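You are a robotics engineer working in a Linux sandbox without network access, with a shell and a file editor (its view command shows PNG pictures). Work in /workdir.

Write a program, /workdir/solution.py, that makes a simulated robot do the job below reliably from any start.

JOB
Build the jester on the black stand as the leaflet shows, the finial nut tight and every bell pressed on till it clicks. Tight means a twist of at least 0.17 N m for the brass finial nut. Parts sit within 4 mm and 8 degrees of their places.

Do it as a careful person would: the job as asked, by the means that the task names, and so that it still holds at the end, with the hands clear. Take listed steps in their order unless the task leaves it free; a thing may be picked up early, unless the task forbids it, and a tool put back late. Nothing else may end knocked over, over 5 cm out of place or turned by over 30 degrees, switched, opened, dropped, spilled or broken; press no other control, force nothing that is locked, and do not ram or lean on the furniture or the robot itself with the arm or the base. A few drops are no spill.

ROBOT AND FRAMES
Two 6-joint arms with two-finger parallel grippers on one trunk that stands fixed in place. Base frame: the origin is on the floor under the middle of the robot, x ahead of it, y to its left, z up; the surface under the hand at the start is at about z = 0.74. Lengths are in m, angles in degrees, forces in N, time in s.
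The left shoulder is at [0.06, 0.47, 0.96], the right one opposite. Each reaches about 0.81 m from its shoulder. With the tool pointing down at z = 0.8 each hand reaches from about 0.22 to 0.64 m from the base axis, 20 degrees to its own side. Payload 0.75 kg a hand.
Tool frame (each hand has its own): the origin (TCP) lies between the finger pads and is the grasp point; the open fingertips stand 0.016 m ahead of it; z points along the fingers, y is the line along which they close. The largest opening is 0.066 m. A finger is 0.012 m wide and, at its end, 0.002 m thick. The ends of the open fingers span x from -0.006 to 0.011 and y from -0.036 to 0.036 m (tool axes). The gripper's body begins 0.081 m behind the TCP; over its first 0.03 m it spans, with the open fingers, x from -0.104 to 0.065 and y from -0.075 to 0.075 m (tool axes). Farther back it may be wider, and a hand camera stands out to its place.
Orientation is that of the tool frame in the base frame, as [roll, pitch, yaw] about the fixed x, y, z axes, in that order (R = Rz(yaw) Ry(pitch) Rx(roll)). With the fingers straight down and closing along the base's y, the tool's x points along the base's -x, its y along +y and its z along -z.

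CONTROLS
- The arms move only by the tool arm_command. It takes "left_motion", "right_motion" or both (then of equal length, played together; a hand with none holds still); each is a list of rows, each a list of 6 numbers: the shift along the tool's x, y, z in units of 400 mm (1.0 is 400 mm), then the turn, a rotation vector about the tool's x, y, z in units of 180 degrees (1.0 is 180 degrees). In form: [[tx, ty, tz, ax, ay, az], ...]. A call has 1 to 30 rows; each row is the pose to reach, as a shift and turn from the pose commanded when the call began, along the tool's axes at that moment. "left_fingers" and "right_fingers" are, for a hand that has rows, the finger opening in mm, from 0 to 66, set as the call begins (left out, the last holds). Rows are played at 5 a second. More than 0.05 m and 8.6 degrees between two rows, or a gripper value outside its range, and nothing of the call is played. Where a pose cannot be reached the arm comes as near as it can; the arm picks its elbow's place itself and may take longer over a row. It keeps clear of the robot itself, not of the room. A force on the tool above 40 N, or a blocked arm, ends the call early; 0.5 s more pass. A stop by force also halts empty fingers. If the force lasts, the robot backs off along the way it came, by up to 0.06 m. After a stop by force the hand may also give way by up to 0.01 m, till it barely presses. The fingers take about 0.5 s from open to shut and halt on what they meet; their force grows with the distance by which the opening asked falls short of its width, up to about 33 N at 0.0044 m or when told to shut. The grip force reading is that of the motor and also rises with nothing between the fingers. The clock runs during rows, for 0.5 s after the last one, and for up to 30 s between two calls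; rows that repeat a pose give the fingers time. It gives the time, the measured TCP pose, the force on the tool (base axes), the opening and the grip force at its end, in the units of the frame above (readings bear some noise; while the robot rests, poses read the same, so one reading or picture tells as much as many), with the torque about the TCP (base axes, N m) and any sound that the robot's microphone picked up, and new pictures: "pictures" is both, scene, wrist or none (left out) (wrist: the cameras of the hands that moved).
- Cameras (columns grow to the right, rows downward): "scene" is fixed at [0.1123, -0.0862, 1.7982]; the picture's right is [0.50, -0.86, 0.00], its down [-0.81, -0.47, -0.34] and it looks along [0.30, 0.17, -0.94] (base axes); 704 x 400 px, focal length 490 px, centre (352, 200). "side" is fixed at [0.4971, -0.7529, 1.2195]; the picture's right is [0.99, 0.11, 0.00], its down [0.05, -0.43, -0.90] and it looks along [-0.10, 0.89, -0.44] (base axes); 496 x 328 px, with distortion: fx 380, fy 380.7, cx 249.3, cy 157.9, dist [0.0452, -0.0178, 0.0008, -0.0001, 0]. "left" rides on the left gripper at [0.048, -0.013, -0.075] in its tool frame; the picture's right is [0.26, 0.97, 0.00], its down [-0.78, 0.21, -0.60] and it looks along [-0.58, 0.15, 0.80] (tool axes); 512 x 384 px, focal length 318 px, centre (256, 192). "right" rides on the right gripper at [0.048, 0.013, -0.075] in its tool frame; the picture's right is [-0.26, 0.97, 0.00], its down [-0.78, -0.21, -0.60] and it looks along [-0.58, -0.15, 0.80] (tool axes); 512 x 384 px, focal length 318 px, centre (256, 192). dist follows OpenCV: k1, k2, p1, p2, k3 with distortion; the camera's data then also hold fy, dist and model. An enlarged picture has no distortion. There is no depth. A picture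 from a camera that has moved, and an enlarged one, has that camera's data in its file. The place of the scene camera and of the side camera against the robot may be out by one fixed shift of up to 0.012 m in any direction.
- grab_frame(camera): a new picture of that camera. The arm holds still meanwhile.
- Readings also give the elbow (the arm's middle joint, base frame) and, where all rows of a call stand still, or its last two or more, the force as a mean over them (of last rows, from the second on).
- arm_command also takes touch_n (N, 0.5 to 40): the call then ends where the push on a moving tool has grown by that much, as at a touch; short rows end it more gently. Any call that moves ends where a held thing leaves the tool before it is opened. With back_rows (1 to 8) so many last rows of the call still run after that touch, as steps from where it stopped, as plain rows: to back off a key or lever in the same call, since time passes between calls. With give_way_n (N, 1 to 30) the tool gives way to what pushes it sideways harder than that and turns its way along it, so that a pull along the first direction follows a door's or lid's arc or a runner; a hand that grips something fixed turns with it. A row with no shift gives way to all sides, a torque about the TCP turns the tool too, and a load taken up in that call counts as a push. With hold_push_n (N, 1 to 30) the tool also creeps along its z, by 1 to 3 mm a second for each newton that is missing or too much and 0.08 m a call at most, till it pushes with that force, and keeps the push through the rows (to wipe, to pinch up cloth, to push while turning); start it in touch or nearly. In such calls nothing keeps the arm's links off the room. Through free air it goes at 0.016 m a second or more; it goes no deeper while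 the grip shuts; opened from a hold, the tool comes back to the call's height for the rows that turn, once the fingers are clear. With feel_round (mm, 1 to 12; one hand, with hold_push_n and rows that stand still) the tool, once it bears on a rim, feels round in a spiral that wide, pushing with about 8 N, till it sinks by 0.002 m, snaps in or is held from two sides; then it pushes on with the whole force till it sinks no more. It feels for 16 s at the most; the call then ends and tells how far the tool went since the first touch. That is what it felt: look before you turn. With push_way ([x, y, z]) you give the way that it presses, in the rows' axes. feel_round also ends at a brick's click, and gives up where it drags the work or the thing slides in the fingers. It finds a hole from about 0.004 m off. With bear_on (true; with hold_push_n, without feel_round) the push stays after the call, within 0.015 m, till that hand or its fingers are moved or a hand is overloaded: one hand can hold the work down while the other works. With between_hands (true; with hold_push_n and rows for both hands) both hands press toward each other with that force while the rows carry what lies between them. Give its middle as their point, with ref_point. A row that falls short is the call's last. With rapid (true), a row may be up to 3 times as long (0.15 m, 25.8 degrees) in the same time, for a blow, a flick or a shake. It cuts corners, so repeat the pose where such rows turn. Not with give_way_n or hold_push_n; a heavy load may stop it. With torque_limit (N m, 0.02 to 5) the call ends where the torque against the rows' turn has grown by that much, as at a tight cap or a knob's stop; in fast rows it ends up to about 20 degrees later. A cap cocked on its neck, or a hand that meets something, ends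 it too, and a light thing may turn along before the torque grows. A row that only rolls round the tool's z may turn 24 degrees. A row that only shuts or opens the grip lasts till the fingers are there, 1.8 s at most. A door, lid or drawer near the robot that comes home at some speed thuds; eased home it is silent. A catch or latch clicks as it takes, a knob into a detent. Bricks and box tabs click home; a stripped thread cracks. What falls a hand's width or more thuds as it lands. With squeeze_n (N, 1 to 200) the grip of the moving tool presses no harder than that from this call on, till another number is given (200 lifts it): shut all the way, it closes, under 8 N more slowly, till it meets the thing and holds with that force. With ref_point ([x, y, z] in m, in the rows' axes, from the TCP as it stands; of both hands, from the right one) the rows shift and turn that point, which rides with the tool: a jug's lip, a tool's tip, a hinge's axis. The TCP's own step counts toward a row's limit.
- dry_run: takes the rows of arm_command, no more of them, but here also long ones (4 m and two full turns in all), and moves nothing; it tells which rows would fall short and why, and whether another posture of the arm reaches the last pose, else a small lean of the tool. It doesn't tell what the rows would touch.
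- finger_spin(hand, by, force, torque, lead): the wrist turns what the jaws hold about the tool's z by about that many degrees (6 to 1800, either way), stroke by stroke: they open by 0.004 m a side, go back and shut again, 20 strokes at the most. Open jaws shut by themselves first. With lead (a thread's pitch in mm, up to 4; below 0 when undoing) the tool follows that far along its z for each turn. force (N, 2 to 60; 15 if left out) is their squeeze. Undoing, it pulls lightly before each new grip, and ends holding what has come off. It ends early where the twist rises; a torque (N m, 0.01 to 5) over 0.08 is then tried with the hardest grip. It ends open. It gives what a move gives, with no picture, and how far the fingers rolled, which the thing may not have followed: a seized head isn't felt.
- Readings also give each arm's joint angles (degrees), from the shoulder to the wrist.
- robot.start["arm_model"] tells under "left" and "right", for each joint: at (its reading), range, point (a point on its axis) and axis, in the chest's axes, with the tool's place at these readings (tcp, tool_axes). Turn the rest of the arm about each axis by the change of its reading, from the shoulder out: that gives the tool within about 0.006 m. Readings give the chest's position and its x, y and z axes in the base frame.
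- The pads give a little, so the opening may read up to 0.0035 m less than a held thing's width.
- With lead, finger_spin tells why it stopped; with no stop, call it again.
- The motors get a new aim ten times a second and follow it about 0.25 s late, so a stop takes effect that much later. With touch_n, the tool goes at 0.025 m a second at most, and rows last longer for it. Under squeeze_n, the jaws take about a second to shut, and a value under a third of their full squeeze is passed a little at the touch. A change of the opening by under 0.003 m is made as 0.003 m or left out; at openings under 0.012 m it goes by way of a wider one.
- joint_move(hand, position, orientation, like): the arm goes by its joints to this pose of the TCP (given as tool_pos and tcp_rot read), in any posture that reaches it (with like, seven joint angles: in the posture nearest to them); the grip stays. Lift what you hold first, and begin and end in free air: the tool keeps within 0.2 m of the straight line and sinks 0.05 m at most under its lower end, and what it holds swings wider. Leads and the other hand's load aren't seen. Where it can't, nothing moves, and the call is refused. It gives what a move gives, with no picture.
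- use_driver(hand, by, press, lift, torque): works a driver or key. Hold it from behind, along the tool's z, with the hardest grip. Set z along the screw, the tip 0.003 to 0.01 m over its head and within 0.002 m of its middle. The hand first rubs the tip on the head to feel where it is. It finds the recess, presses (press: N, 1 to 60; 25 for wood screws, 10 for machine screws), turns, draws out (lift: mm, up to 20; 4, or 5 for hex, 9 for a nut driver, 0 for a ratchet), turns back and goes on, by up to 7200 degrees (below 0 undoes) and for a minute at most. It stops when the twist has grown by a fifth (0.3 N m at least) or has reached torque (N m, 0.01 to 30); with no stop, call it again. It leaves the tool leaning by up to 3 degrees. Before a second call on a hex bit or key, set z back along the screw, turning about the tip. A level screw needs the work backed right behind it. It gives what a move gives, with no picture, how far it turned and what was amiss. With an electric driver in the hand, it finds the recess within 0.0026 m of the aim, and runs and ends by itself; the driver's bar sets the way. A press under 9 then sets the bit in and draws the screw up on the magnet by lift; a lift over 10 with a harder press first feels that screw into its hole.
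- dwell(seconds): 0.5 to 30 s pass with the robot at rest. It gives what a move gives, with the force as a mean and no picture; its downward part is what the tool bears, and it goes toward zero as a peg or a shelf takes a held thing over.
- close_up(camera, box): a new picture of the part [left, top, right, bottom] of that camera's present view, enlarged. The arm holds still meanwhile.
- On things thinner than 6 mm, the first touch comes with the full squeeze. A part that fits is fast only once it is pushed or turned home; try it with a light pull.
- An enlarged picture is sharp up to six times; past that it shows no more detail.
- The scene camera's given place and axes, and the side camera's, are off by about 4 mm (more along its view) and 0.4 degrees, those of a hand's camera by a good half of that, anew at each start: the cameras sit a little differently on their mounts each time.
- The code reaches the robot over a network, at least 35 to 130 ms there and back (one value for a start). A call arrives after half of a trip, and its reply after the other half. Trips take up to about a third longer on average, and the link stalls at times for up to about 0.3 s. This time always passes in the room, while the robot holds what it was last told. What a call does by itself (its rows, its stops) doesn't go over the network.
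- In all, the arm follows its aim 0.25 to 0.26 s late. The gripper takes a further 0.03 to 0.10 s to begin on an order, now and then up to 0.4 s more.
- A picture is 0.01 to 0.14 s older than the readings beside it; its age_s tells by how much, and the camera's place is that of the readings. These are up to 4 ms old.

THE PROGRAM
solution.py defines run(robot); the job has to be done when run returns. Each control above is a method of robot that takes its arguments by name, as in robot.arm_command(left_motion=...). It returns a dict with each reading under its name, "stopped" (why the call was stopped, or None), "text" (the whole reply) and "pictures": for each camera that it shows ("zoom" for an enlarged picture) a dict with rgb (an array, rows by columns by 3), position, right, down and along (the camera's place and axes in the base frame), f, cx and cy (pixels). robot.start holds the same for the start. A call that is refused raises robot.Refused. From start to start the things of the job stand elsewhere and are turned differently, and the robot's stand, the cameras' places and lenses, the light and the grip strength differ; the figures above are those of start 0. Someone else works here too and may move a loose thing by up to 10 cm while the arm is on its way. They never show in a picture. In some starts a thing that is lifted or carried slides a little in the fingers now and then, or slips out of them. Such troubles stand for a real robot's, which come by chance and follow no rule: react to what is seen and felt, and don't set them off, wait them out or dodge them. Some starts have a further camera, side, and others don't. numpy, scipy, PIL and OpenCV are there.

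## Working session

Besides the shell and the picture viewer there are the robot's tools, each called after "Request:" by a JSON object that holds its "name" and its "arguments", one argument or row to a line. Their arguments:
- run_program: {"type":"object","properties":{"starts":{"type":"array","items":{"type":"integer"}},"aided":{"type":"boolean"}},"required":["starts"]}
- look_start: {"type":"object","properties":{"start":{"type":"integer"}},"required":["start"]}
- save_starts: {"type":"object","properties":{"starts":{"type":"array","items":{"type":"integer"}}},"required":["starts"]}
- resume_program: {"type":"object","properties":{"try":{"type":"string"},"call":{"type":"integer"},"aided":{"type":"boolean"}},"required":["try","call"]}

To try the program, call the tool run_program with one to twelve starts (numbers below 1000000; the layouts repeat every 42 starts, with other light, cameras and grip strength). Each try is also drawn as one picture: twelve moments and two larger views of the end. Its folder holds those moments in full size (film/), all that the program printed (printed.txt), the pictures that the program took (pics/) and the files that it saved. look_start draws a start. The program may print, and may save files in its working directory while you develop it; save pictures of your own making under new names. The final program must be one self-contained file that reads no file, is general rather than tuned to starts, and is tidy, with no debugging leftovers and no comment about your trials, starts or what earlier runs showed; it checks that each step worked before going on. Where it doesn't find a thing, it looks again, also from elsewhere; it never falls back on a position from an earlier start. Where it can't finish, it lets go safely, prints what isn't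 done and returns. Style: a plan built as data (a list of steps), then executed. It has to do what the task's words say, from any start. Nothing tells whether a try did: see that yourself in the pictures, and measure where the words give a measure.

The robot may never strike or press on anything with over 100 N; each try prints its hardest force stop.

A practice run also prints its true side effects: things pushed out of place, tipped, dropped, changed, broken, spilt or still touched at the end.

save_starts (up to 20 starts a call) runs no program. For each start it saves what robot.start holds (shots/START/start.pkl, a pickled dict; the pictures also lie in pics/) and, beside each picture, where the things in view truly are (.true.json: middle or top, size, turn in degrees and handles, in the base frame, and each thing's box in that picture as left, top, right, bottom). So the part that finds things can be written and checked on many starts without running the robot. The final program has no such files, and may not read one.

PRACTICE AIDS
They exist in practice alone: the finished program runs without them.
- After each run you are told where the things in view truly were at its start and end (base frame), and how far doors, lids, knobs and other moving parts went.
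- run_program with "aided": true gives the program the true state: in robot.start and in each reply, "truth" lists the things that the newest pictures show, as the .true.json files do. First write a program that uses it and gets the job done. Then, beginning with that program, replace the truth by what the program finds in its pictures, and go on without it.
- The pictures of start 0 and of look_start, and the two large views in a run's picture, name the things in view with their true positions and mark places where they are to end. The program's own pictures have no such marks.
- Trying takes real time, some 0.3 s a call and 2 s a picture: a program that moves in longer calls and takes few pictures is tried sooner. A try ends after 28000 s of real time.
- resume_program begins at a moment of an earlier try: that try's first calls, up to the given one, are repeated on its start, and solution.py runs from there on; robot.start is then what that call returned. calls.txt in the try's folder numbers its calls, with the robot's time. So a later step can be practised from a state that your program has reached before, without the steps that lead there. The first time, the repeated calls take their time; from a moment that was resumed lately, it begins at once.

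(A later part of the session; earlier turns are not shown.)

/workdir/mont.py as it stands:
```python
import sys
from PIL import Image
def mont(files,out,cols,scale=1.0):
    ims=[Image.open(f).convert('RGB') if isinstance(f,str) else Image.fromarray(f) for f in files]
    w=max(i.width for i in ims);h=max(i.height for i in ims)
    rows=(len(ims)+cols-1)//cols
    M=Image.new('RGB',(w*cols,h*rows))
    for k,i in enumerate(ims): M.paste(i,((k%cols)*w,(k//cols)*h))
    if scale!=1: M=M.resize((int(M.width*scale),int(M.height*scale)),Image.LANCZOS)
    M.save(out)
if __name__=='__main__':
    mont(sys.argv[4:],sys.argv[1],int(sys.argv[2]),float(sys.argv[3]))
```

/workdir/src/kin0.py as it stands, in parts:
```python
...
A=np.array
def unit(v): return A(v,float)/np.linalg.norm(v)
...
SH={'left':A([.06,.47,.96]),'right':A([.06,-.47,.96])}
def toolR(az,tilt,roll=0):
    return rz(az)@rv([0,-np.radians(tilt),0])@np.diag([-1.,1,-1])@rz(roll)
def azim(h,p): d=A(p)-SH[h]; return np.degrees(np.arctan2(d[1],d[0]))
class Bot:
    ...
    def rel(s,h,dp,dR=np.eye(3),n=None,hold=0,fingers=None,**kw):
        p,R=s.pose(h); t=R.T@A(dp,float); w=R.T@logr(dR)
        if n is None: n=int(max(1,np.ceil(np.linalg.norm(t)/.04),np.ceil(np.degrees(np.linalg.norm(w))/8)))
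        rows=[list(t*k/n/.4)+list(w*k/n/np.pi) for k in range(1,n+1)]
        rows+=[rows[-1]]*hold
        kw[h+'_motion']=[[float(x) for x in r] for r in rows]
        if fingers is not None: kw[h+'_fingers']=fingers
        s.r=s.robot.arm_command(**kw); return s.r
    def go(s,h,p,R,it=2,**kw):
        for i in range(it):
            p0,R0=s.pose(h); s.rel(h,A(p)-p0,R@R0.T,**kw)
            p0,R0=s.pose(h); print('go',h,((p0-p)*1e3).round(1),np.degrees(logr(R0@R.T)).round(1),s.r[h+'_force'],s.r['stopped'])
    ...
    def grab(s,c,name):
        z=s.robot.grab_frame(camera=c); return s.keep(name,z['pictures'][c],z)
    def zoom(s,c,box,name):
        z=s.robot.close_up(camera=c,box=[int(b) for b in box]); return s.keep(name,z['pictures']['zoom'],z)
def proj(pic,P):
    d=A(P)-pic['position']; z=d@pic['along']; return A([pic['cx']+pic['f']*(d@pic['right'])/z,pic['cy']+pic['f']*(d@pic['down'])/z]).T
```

View /workdir/v/m1.png

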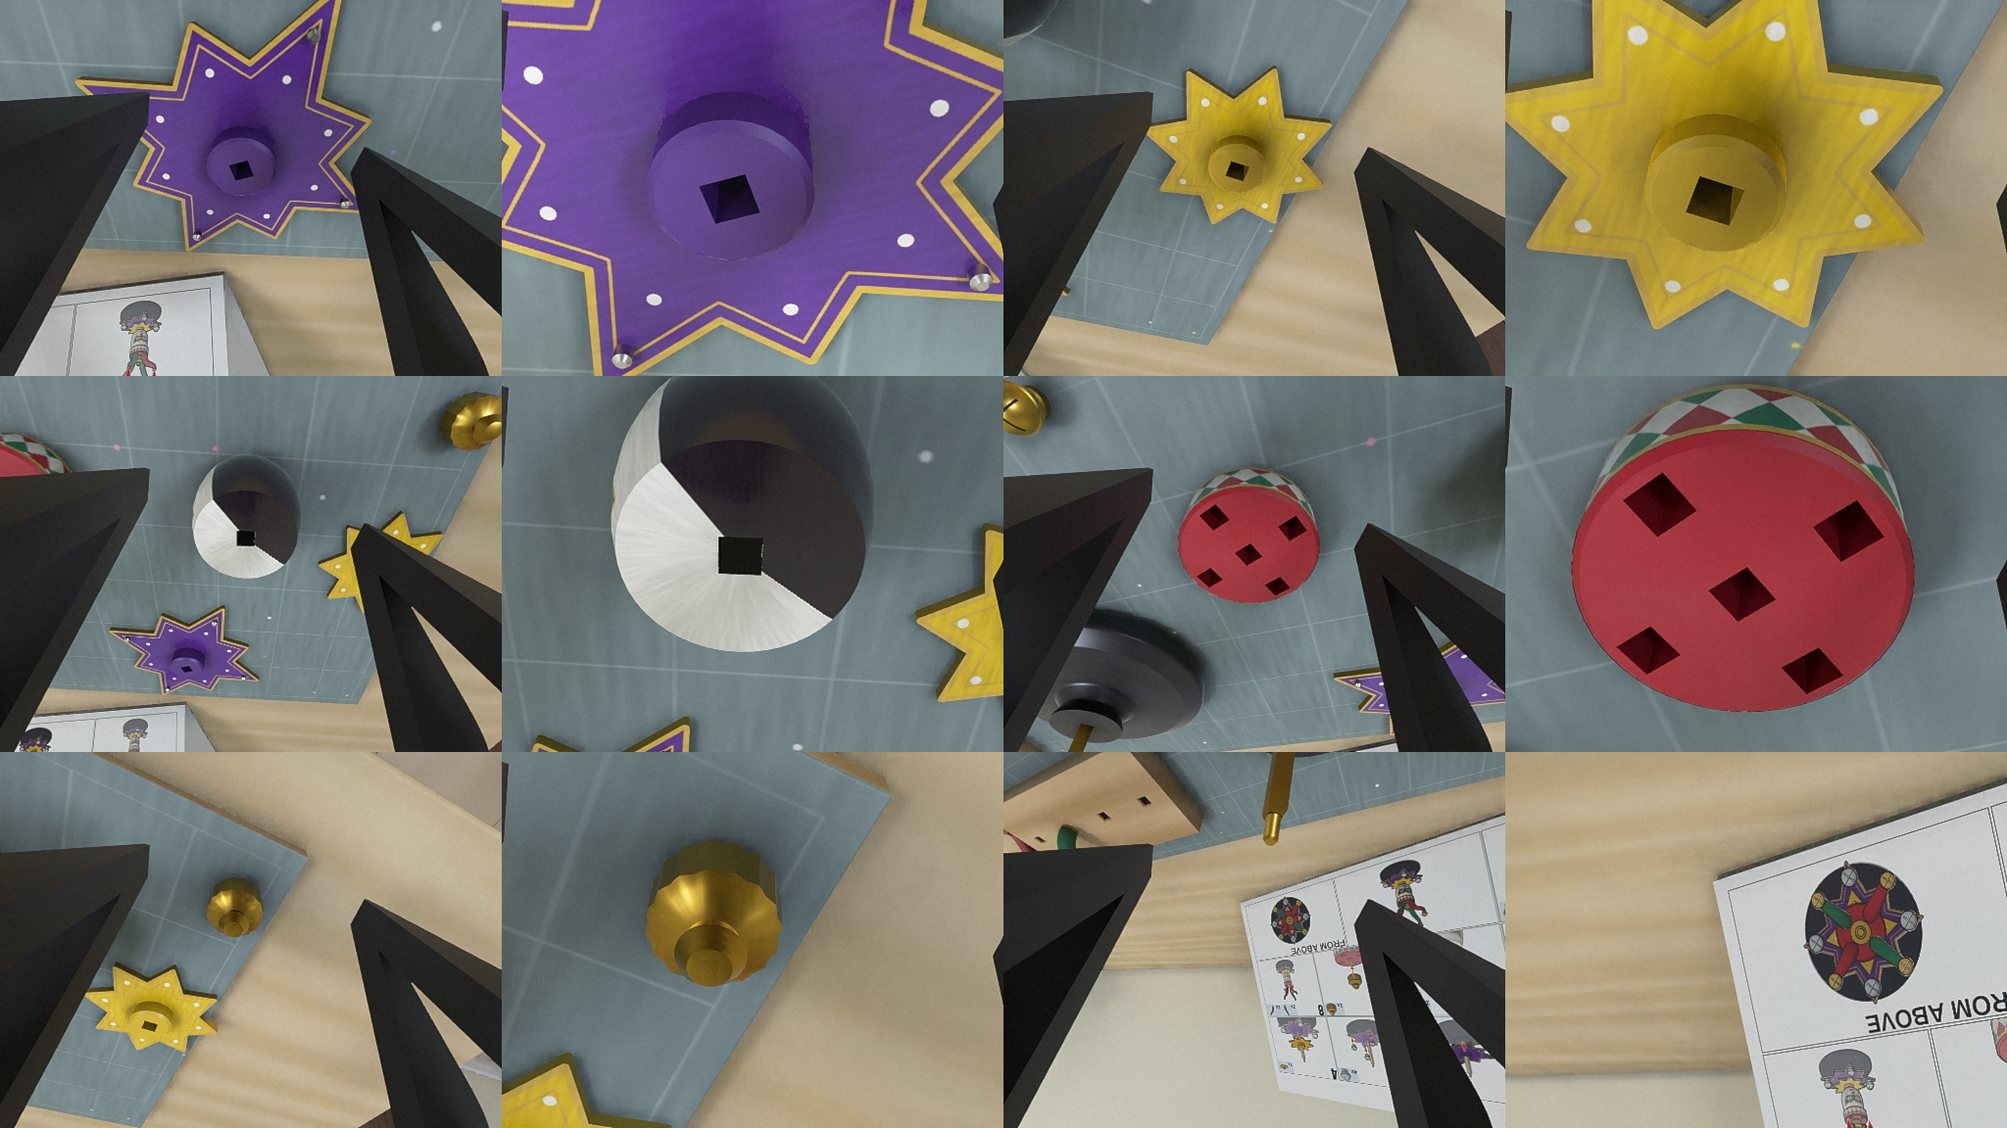

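View /workdir/v/m2.png

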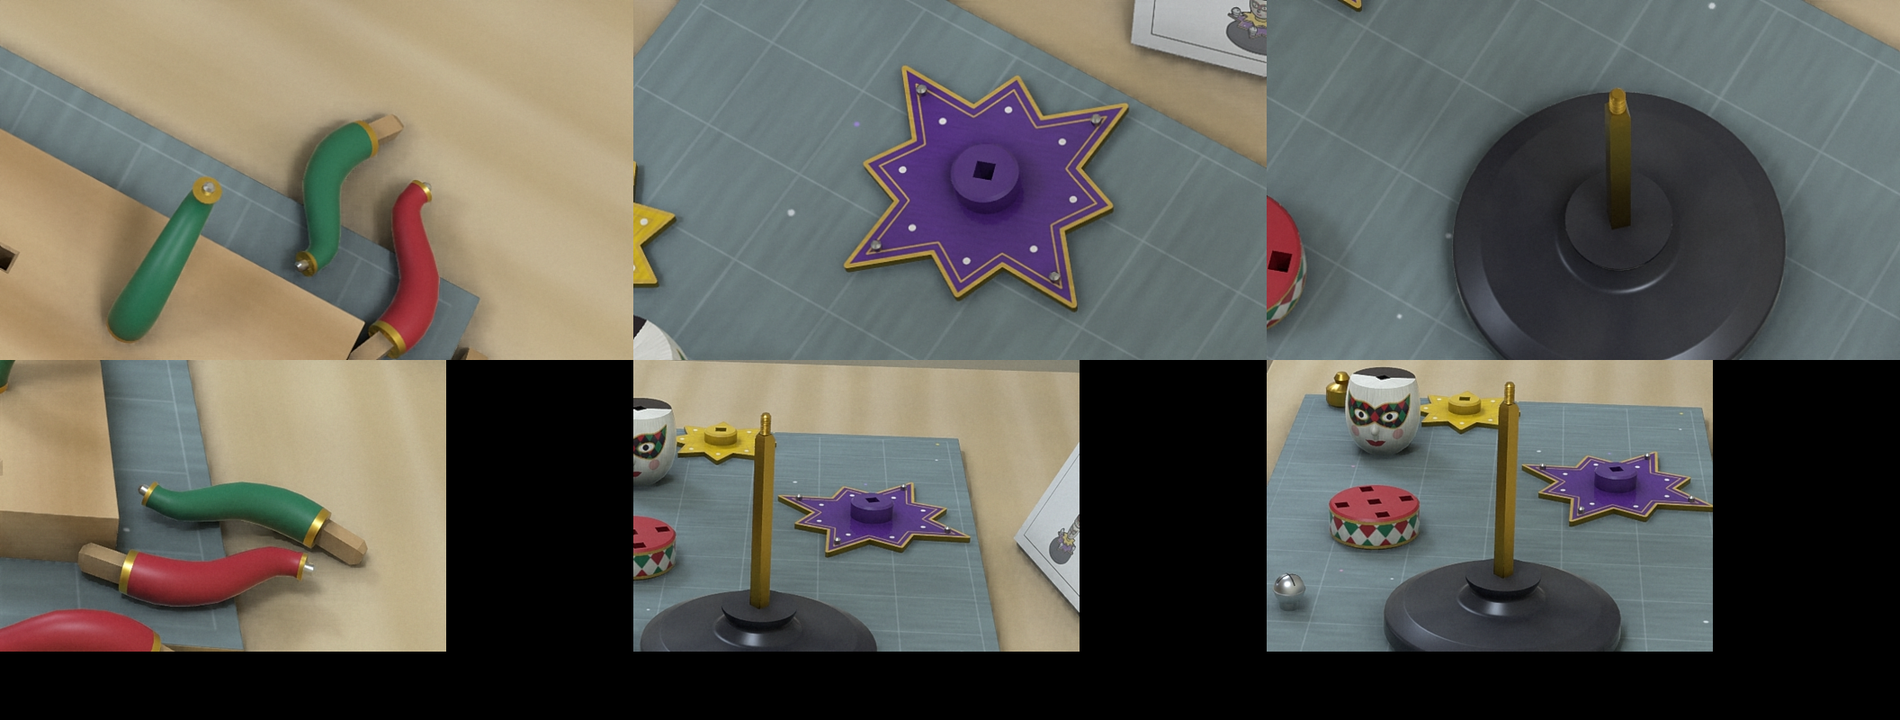

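```bash
cd /workdir; cat > t1.py <<'E'
exec(open('src/kin0.py').read())
from mont import mont
ims=[]
for s in [0,1,3,4,6,8,12,14,16,17]:
    st=pickle.load(open(f'shots/{s}/start.pkl','rb')); pic=st['pictures']['scene']
    X,Y=np.meshgrid(np.arange(.85,.2,-.002),np.arange(.7,-.6,-.002),indexing='ij')
    uv=proj(pic,np.c_[X.ravel(),Y.ravel(),np.full(X.size,.749)]).reshape(*X.shape,2).astype(np.float32)
    ims.append(cv2.remap(pic['rgb'],uv[...,0],uv[...,1],cv2.INTER_LINEAR))
mont(ims[:9],'v/m1.png',3)
E
python3 t1.py
```

```text
(no output)
```

View /workdir/v/m1.png

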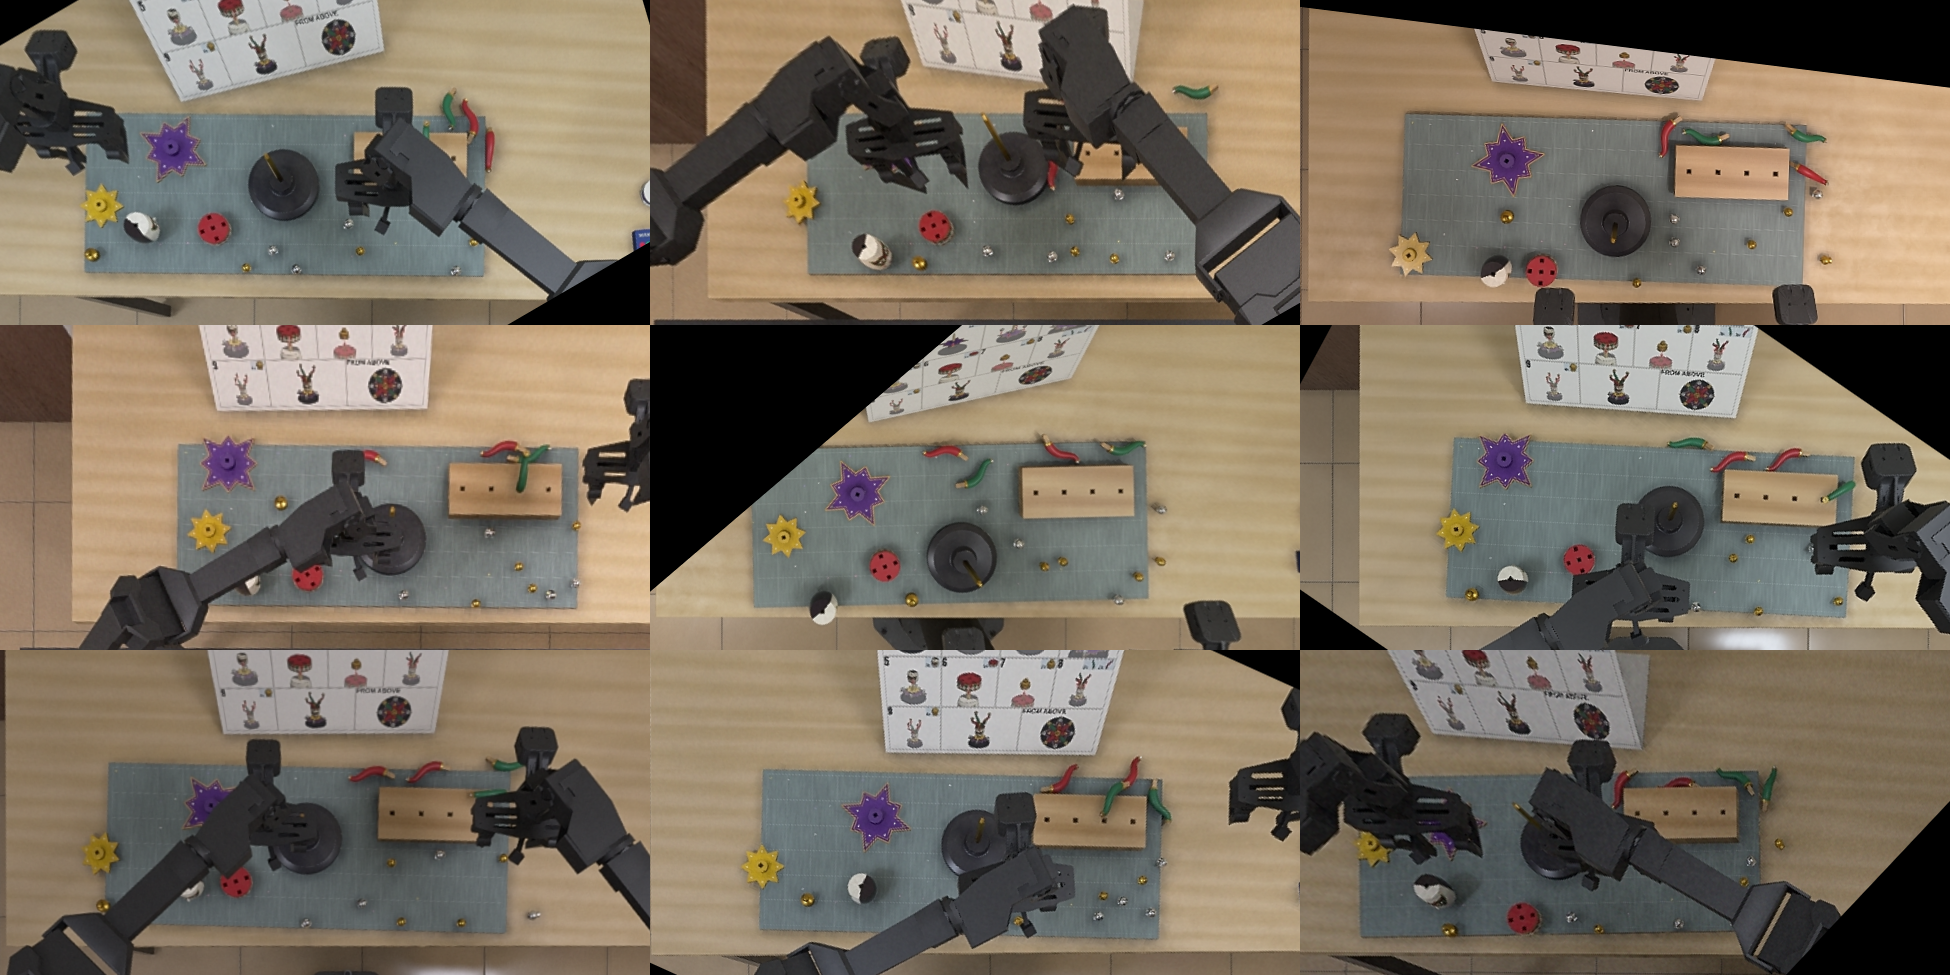

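```bash
cd /workdir; cat >> src/kin0.py <<'E'
import builtins
_lf=None
def print(*a):
    global _lf
    if __name__=='__main__': return builtins.print(*a)
    if _lf is None: _lf=open('log.txt','w')
    builtins.print(*a,file=_lf,flush=True)
E
cat > exp/e2.py <<'E'
def run(robot):
    b=Bot(robot); rng=np.random.default_rng(0)
    b.go('right',[.3,-.6,1.0],toolR(-28,0)); b.go('left',[.25,.7,1.0],toolR(50,0))
    sc=robot.start['pictures']['scene']; k=0
    for x in (.36,.46,.56):
        for y in np.arange(-.25,.53,.11):
            u,v=proj(sc,[x,y,.749]); b.zoom('scene',[u-70,v-40,u+70,v+40],f'tile{k:02d}'); k+=1
    for h in ('left','right'):
        for k in range(30):
            p=A([rng.uniform(.3,.52),rng.uniform(.25,.45) if h=='left' else rng.uniform(-.22,-.08),rng.uniform(.87,.98)])
            tilt=rng.uniform(-10,25) if p[0]<.42 else rng.uniform(-15,5)
            if np.linalg.norm((p-SH[h])[:2])>.55: p[:2]=SH[h][:2]+.55*unit((p-SH[h])[:2]); tilt=max(tilt,0)
            R=toolR(azim(h,p)+rng.uniform(-60,60),tilt,rng.uniform(-30,30))
            b.go(h,p,R,it=1,fingers=66); b.grab(h,f'cal_{h}{k:02d}')
        p=A([.36,.3 if h=='left' else -.15,.89]); b.go(h,p,toolR(azim(h,p),0)); k=0
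        for ax in range(3):
            for sgn in (1,-1):
                for j in range(5):
                    d=np.zeros(3); d[ax]=(.002 if ax<2 else .004)*sgn
                    b.rel(h,d); b.grab(h,f'step_{h}{k:02d}'); k+=1
        for w in (40,28,18,10,0):
            b.rel(h,[0,0,0],hold=3,fingers=w); b.grab(h,f'fing_{h}{w:02d}')
        b.go('right',[.3,-.6,1.0],toolR(-28,0)); b.go('left',[.25,.7,1.0],toolR(50,0))
E
cat src/kin0.py exp/e2.py > solution.py
```

```text
(no output)
```

Request:
{"name": "run_program", "arguments": {
  "starts": [3,11],
  "aided": true
}}

```text
start 3: the program ran to its end; ended at 231 s after 300 calls; force stops 0; side effects: none; picture: runs/004_start3/film.png
truly, at the start (base frame, m): black jester stand middle [0.419, 0.081, 0.827], turned -22.0 degrees; purple ruff middle [0.537, 0.295, 0.757], turned -126.0 degrees; yellow frill middle [0.35, 0.488, 0.755], turned -148.0 degrees; masked jester head middle [0.328, 0.31, 0.777], turned -19.0 degrees; harlequin crown middle [0.322, 0.225, 0.76], turned 176.0 degrees; red horn middle [0.513, -0.301, 0.752], turned -119.0 degrees; green horn middle [0.59, -0.295, 0.752], turned -52.0 degrees; red horn middle [0.586, -0.026, 0.756], turned -145.0 degrees; green horn middle [0.589, -0.097, 0.756], turned 23.0 degrees; brass finial nut middle [0.426, 0.295, 0.762], turned 96.0 degrees; silver bell middle [0.378, -0.035, 0.76], turned -79.0 degrees; gold bell middle [0.438, -0.259, 0.759], turned 37.0 degrees; silver bell middle [0.424, -0.034, 0.76], turned -8.0 degrees; gold bell middle [0.34, -0.336, 0.748], turned 0.0 degrees; silver bell middle [0.324, -0.088, 0.76], turned 106.0 degrees; gold bell middle [0.297, 0.039, 0.759], turned -172.0 degrees
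truly, at the end (base frame, m): black jester stand middle [0.419, 0.081, 0.827], turned -22.0 degrees; purple ruff middle [0.537, 0.295, 0.757], turned -126.0 degrees; yellow frill middle [0.35, 0.488, 0.755], turned -148.0 degrees; masked jester head middle [0.328, 0.31, 0.777], turned -19.0 degrees; harlequin crown middle [0.322, 0.225, 0.76], turned 176.0 degrees; red horn middle [0.513, -0.301, 0.752], turned -119.0 degrees; green horn middle [0.59, -0.295, 0.752], turned -52.0 degrees; red horn middle [0.586, -0.026, 0.756], turned -145.0 degrees; green horn middle [0.589, -0.097, 0.756], turned 23.0 degrees; brass finial nut middle [0.426, 0.295, 0.762], turned 96.0 degrees; silver bell middle [0.378, -0.035, 0.76], turned -79.0 degrees; gold bell middle [0.438, -0.259, 0.759], turned 37.0 degrees; silver bell middle [0.424, -0.034, 0.76], turned -8.0 degrees; gold bell middle [0.34, -0.336, 0.748], turned 0.0 degrees; silver bell middle [0.324, -0.088, 0.76], turned 106.0 degrees; gold bell middle [0.297, 0.039, 0.759], turned -172.0 degrees

start 11: the program ran to its end; ended at 252 s after 300 calls; force stops 0; side effects: none; picture: runs/004_start11/film.png
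truly, at the start (base frame, m): black jester stand middle [0.465, 0.087, 0.827], turned -47.0 degrees; purple ruff middle [0.529, 0.266, 0.757], turned -101.0 degrees; yellow frill middle [0.398, 0.469, 0.755], turned 9.0 degrees; masked jester head middle [0.318, 0.335, 0.777], turned 39.0 degrees; harlequin crown middle [0.379, 0.224, 0.76], turned -72.0 degrees; red horn middle [0.63, -0.099, 0.754], turned -85.0 degrees; green horn middle [0.631, -0.142, 0.748], turned 84.0 degrees; red horn middle [0.528, -0.137, 0.796], turned -2.0 degrees; green horn middle [0.605, -0.289, 0.751], turned 25.0 degrees; brass finial nut middle [0.304, 0.422, 0.762], turned 19.0 degrees; silver bell middle [0.295, 0.137, 0.76], turned 36.0 degrees; gold bell middle [0.301, -0.264, 0.759], turned 40.0 degrees; silver bell middle [0.299, -0.097, 0.76], turned 99.0 degrees; gold bell middle [0.311, -0.21, 0.759], turned -127.0 degrees; silver bell middle [0.301, -0.147, 0.76], turned -162.0 degrees; gold bell middle [0.329, -0.028, 0.759], turned 143.0 degrees
truly, at the end (base frame, m): black jester stand middle [0.465, 0.087, 0.827], turned -47.0 degrees; purple ruff middle [0.529, 0.266, 0.757], turned -101.0 degrees; yellow frill middle [0.398, 0.469, 0.755], turned 9.0 degrees; masked jester head middle [0.339, 0.289, 0.777], turned 39.0 degrees; harlequin crown middle [0.379, 0.224, 0.76], turned -72.0 degrees; red horn middle [0.63, -0.099, 0.754], turned -85.0 degrees; green horn middle [0.631, -0.142, 0.748], turned 84.0 degrees; red horn middle [0.528, -0.137, 0.796], turned -2.0 degrees; green horn middle [0.605, -0.289, 0.751], turned 25.0 degrees; brass finial nut middle [0.304, 0.422, 0.762], turned 19.0 degrees; silver bell middle [0.295, 0.137, 0.76], turned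 36.0 degrees; gold bell middle [0.301, -0.264, 0.759], turned 40.0 degrees; silver bell middle [0.299, -0.097, 0.76], turned 99.0 degrees; gold bell middle [0.311, -0.21, 0.759], turned -127.0 degrees; silver bell middle [0.301, -0.147, 0.76], turned -162.0 degrees; gold bell middle [0.329, -0.028, 0.759], turned 143.0 degrees
```

```bash
cd /workdir; ls runs; df -h . | tail -1; du -sh runs/*; free -g
```

```text
002_start4
003_start0
004_start11
004_start3
/dev/vda        252G  1.8G   80G   3% /
9.0M	runs/002_start4
26M	runs/003_start0
182M	runs/004_start11
177M	runs/004_start3
               total        used        free      shared  buff/cache   available
Mem:               3           0           3           0           0           3
Swap:              0           0           0
```

```bash
cd /workdir; cat > t2.py <<'E'
exec(open('src/kin0.py').read())
import glob
out=[]
for run in ['004_start3','004_start11']:
    res=.0005
    X,Y=np.meshgrid(np.arange(.65,.26,-res),np.arange(.58,-.34,-res),indexing='ij')
    acc=np.zeros((*X.shape,3));W=np.zeros(X.shape)
    for f in sorted(glob.glob(f'runs/{run}/tile*.pkl')):
        pic=pickle.load(open(f,'rb'))['pic']
        uv=proj(pic,np.c_[X.ravel(),Y.ravel(),np.full(X.size,.749)]).reshape(*X.shape,2).astype(np.float32)
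        w=(uv[...,0]>1)&(uv[...,1]>1)&(uv[...,0]<702)&(uv[...,1]<398)
        acc+=cv2.remap(pic['rgb'],uv[...,0],uv[...,1],cv2.INTER_LINEAR)*w[...,None];W+=w
    im=(acc/np.maximum(W,1)[...,None]); np.save(f'v/ortho_{run}.npy',im.astype(np.float32))
    out.append(np.clip((im-im[400,600].mean())*3+128,0,255).astype(np.uint8))
Image.fromarray(np.vstack(out)).save('v/m1.png')
E
python3 t2.py
```

```text
(no output)
```

View /workdir/v/m1.png

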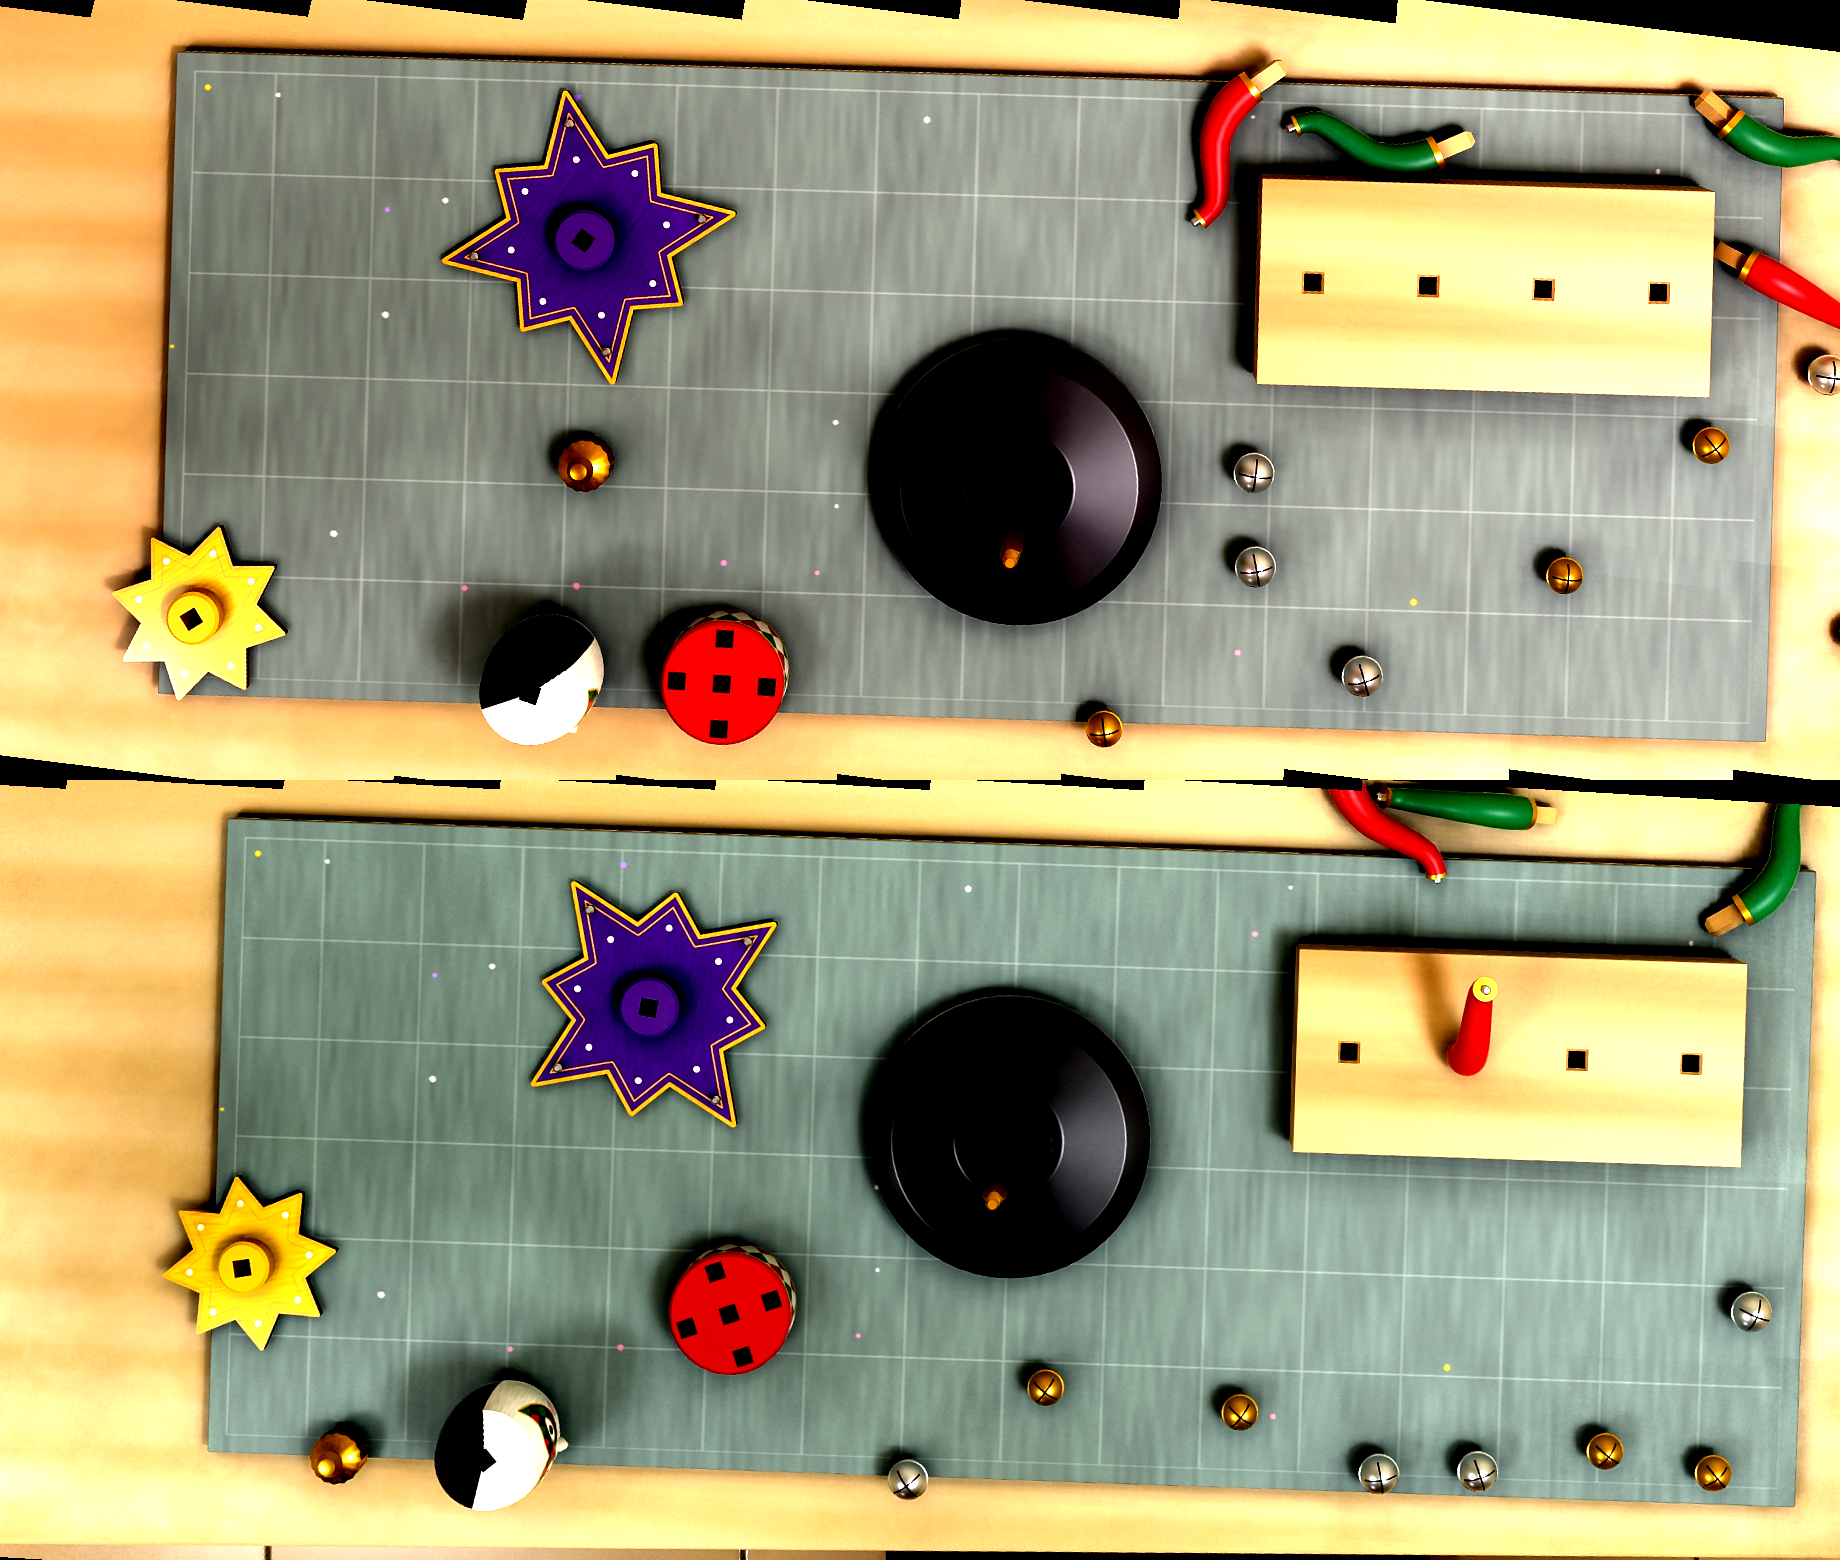

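```bash
cd /workdir; cat > t3.py <<'E'
exec(open('src/kin0.py').read())
import glob
from scipy.ndimage import gaussian_filter1d as g1
from scipy.optimize import minimize_scalar
res=.0005
for run,c0 in [('004_start3',(972,396)),('004_start11',(1011,382))]:
    im=np.load(f'v/ortho_{run}.npy')
    def warp(a):
        M=cv2.getRotationMatrix2D(c0,a,1); M[:,2]+=A([830,350])-c0
        return cv2.warpAffine(im,M,(1661,701))
    def prof(a):
        w=warp(a); g=w[...,1]; m=(np.abs(w[...,0]-w[...,2])<25)&(g>60)
        m=cv2.erode(m.astype(np.uint8),np.ones((13,13)))>0
        d=(g-cv2.GaussianBlur(g,(0,0),3))*m
        return d.sum(0)/np.maximum(m.sum(0),50),d.sum(1)/np.maximum(m.sum(1),50),w
    a=minimize_scalar(lambda a:-(prof(a)[1]**2).sum(),bounds=(1.4,2.3),method='bounded').x
    py,px,w=prof(a); print('angle',a,'centre',.65-c0[1]*res,.58-c0[0]*res)
    for p,c in ((py,830),(px,350)):
        p=g1(p,.7); pk=[i+.5*(p[i-1]-p[i+1])/(p[i-1]-2*p[i]+p[i+1]) for i in range(1,len(p)-1) if p[i]>2 and p[i]>p[i-1] and p[i]>p[i+1]]
        print(((c-A(pk))*.5).round(2))
    s=w[...,0]/w[...,2].clip(1)
    for p,c in ((np.median(s[100:600],0),830),(np.median(s[:,100:1500],1),350)):
        d=np.abs(np.gradient(p)); n=len(p)
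        print('edges',[(c-(lo+(d[lo:hi]**3*np.arange(hi-lo)).sum()/(d[lo:hi]**3).sum()))*.5 for lo,hi in ((20,40),(n-40,n-20))])
E
python3 t3.py; cd runs/004_start3; python3 ../../mont.py ../../v/m1.png 4 0.98 cal_left0[0-2].png cal_right0[0-2].png fing_left{40,18,00}.png fing_right{40,18,00}.png
```

```text
angle 1.6892962860845282 centre 0.452 0.09399999999999997
[ 393.27  352.84  302.64  252.42  202.17  151.94  101.67   51.43    1.15
  -49.15  -99.52 -149.91 -200.29 -250.64 -301.03 -351.47]
[ 1.5130e+02  1.0055e+02  5.0260e+01 -5.0000e-02 -5.0420e+01 -1.0076e+02
 -1.5174e+02]
edges [np.float64(402.76483712207636), np.float64(-401.50587165832883)]
edges [np.float64(161.3601124034656), np.float64(-160.89461248724228)]
angle 1.956838774517346 centre 0.459 0.0744999999999999
[ 388.02  348.07  298.54  249.01  199.3   149.75  100.12   50.49    0.77
  -48.92  -98.66 -148.45 -198.28 -248.05 -297.89 -347.78]
[ 1.4951e+02  9.9390e+01  4.9660e+01  2.0000e-02 -4.9650e+01 -9.9370e+01
 -1.4959e+02]
edges [np.float64(397.35022768479496), np.float64(-397.3059505260512)]
edges [np.float64(159.4458300219522), np.float64(-158.6312177833292)]
```

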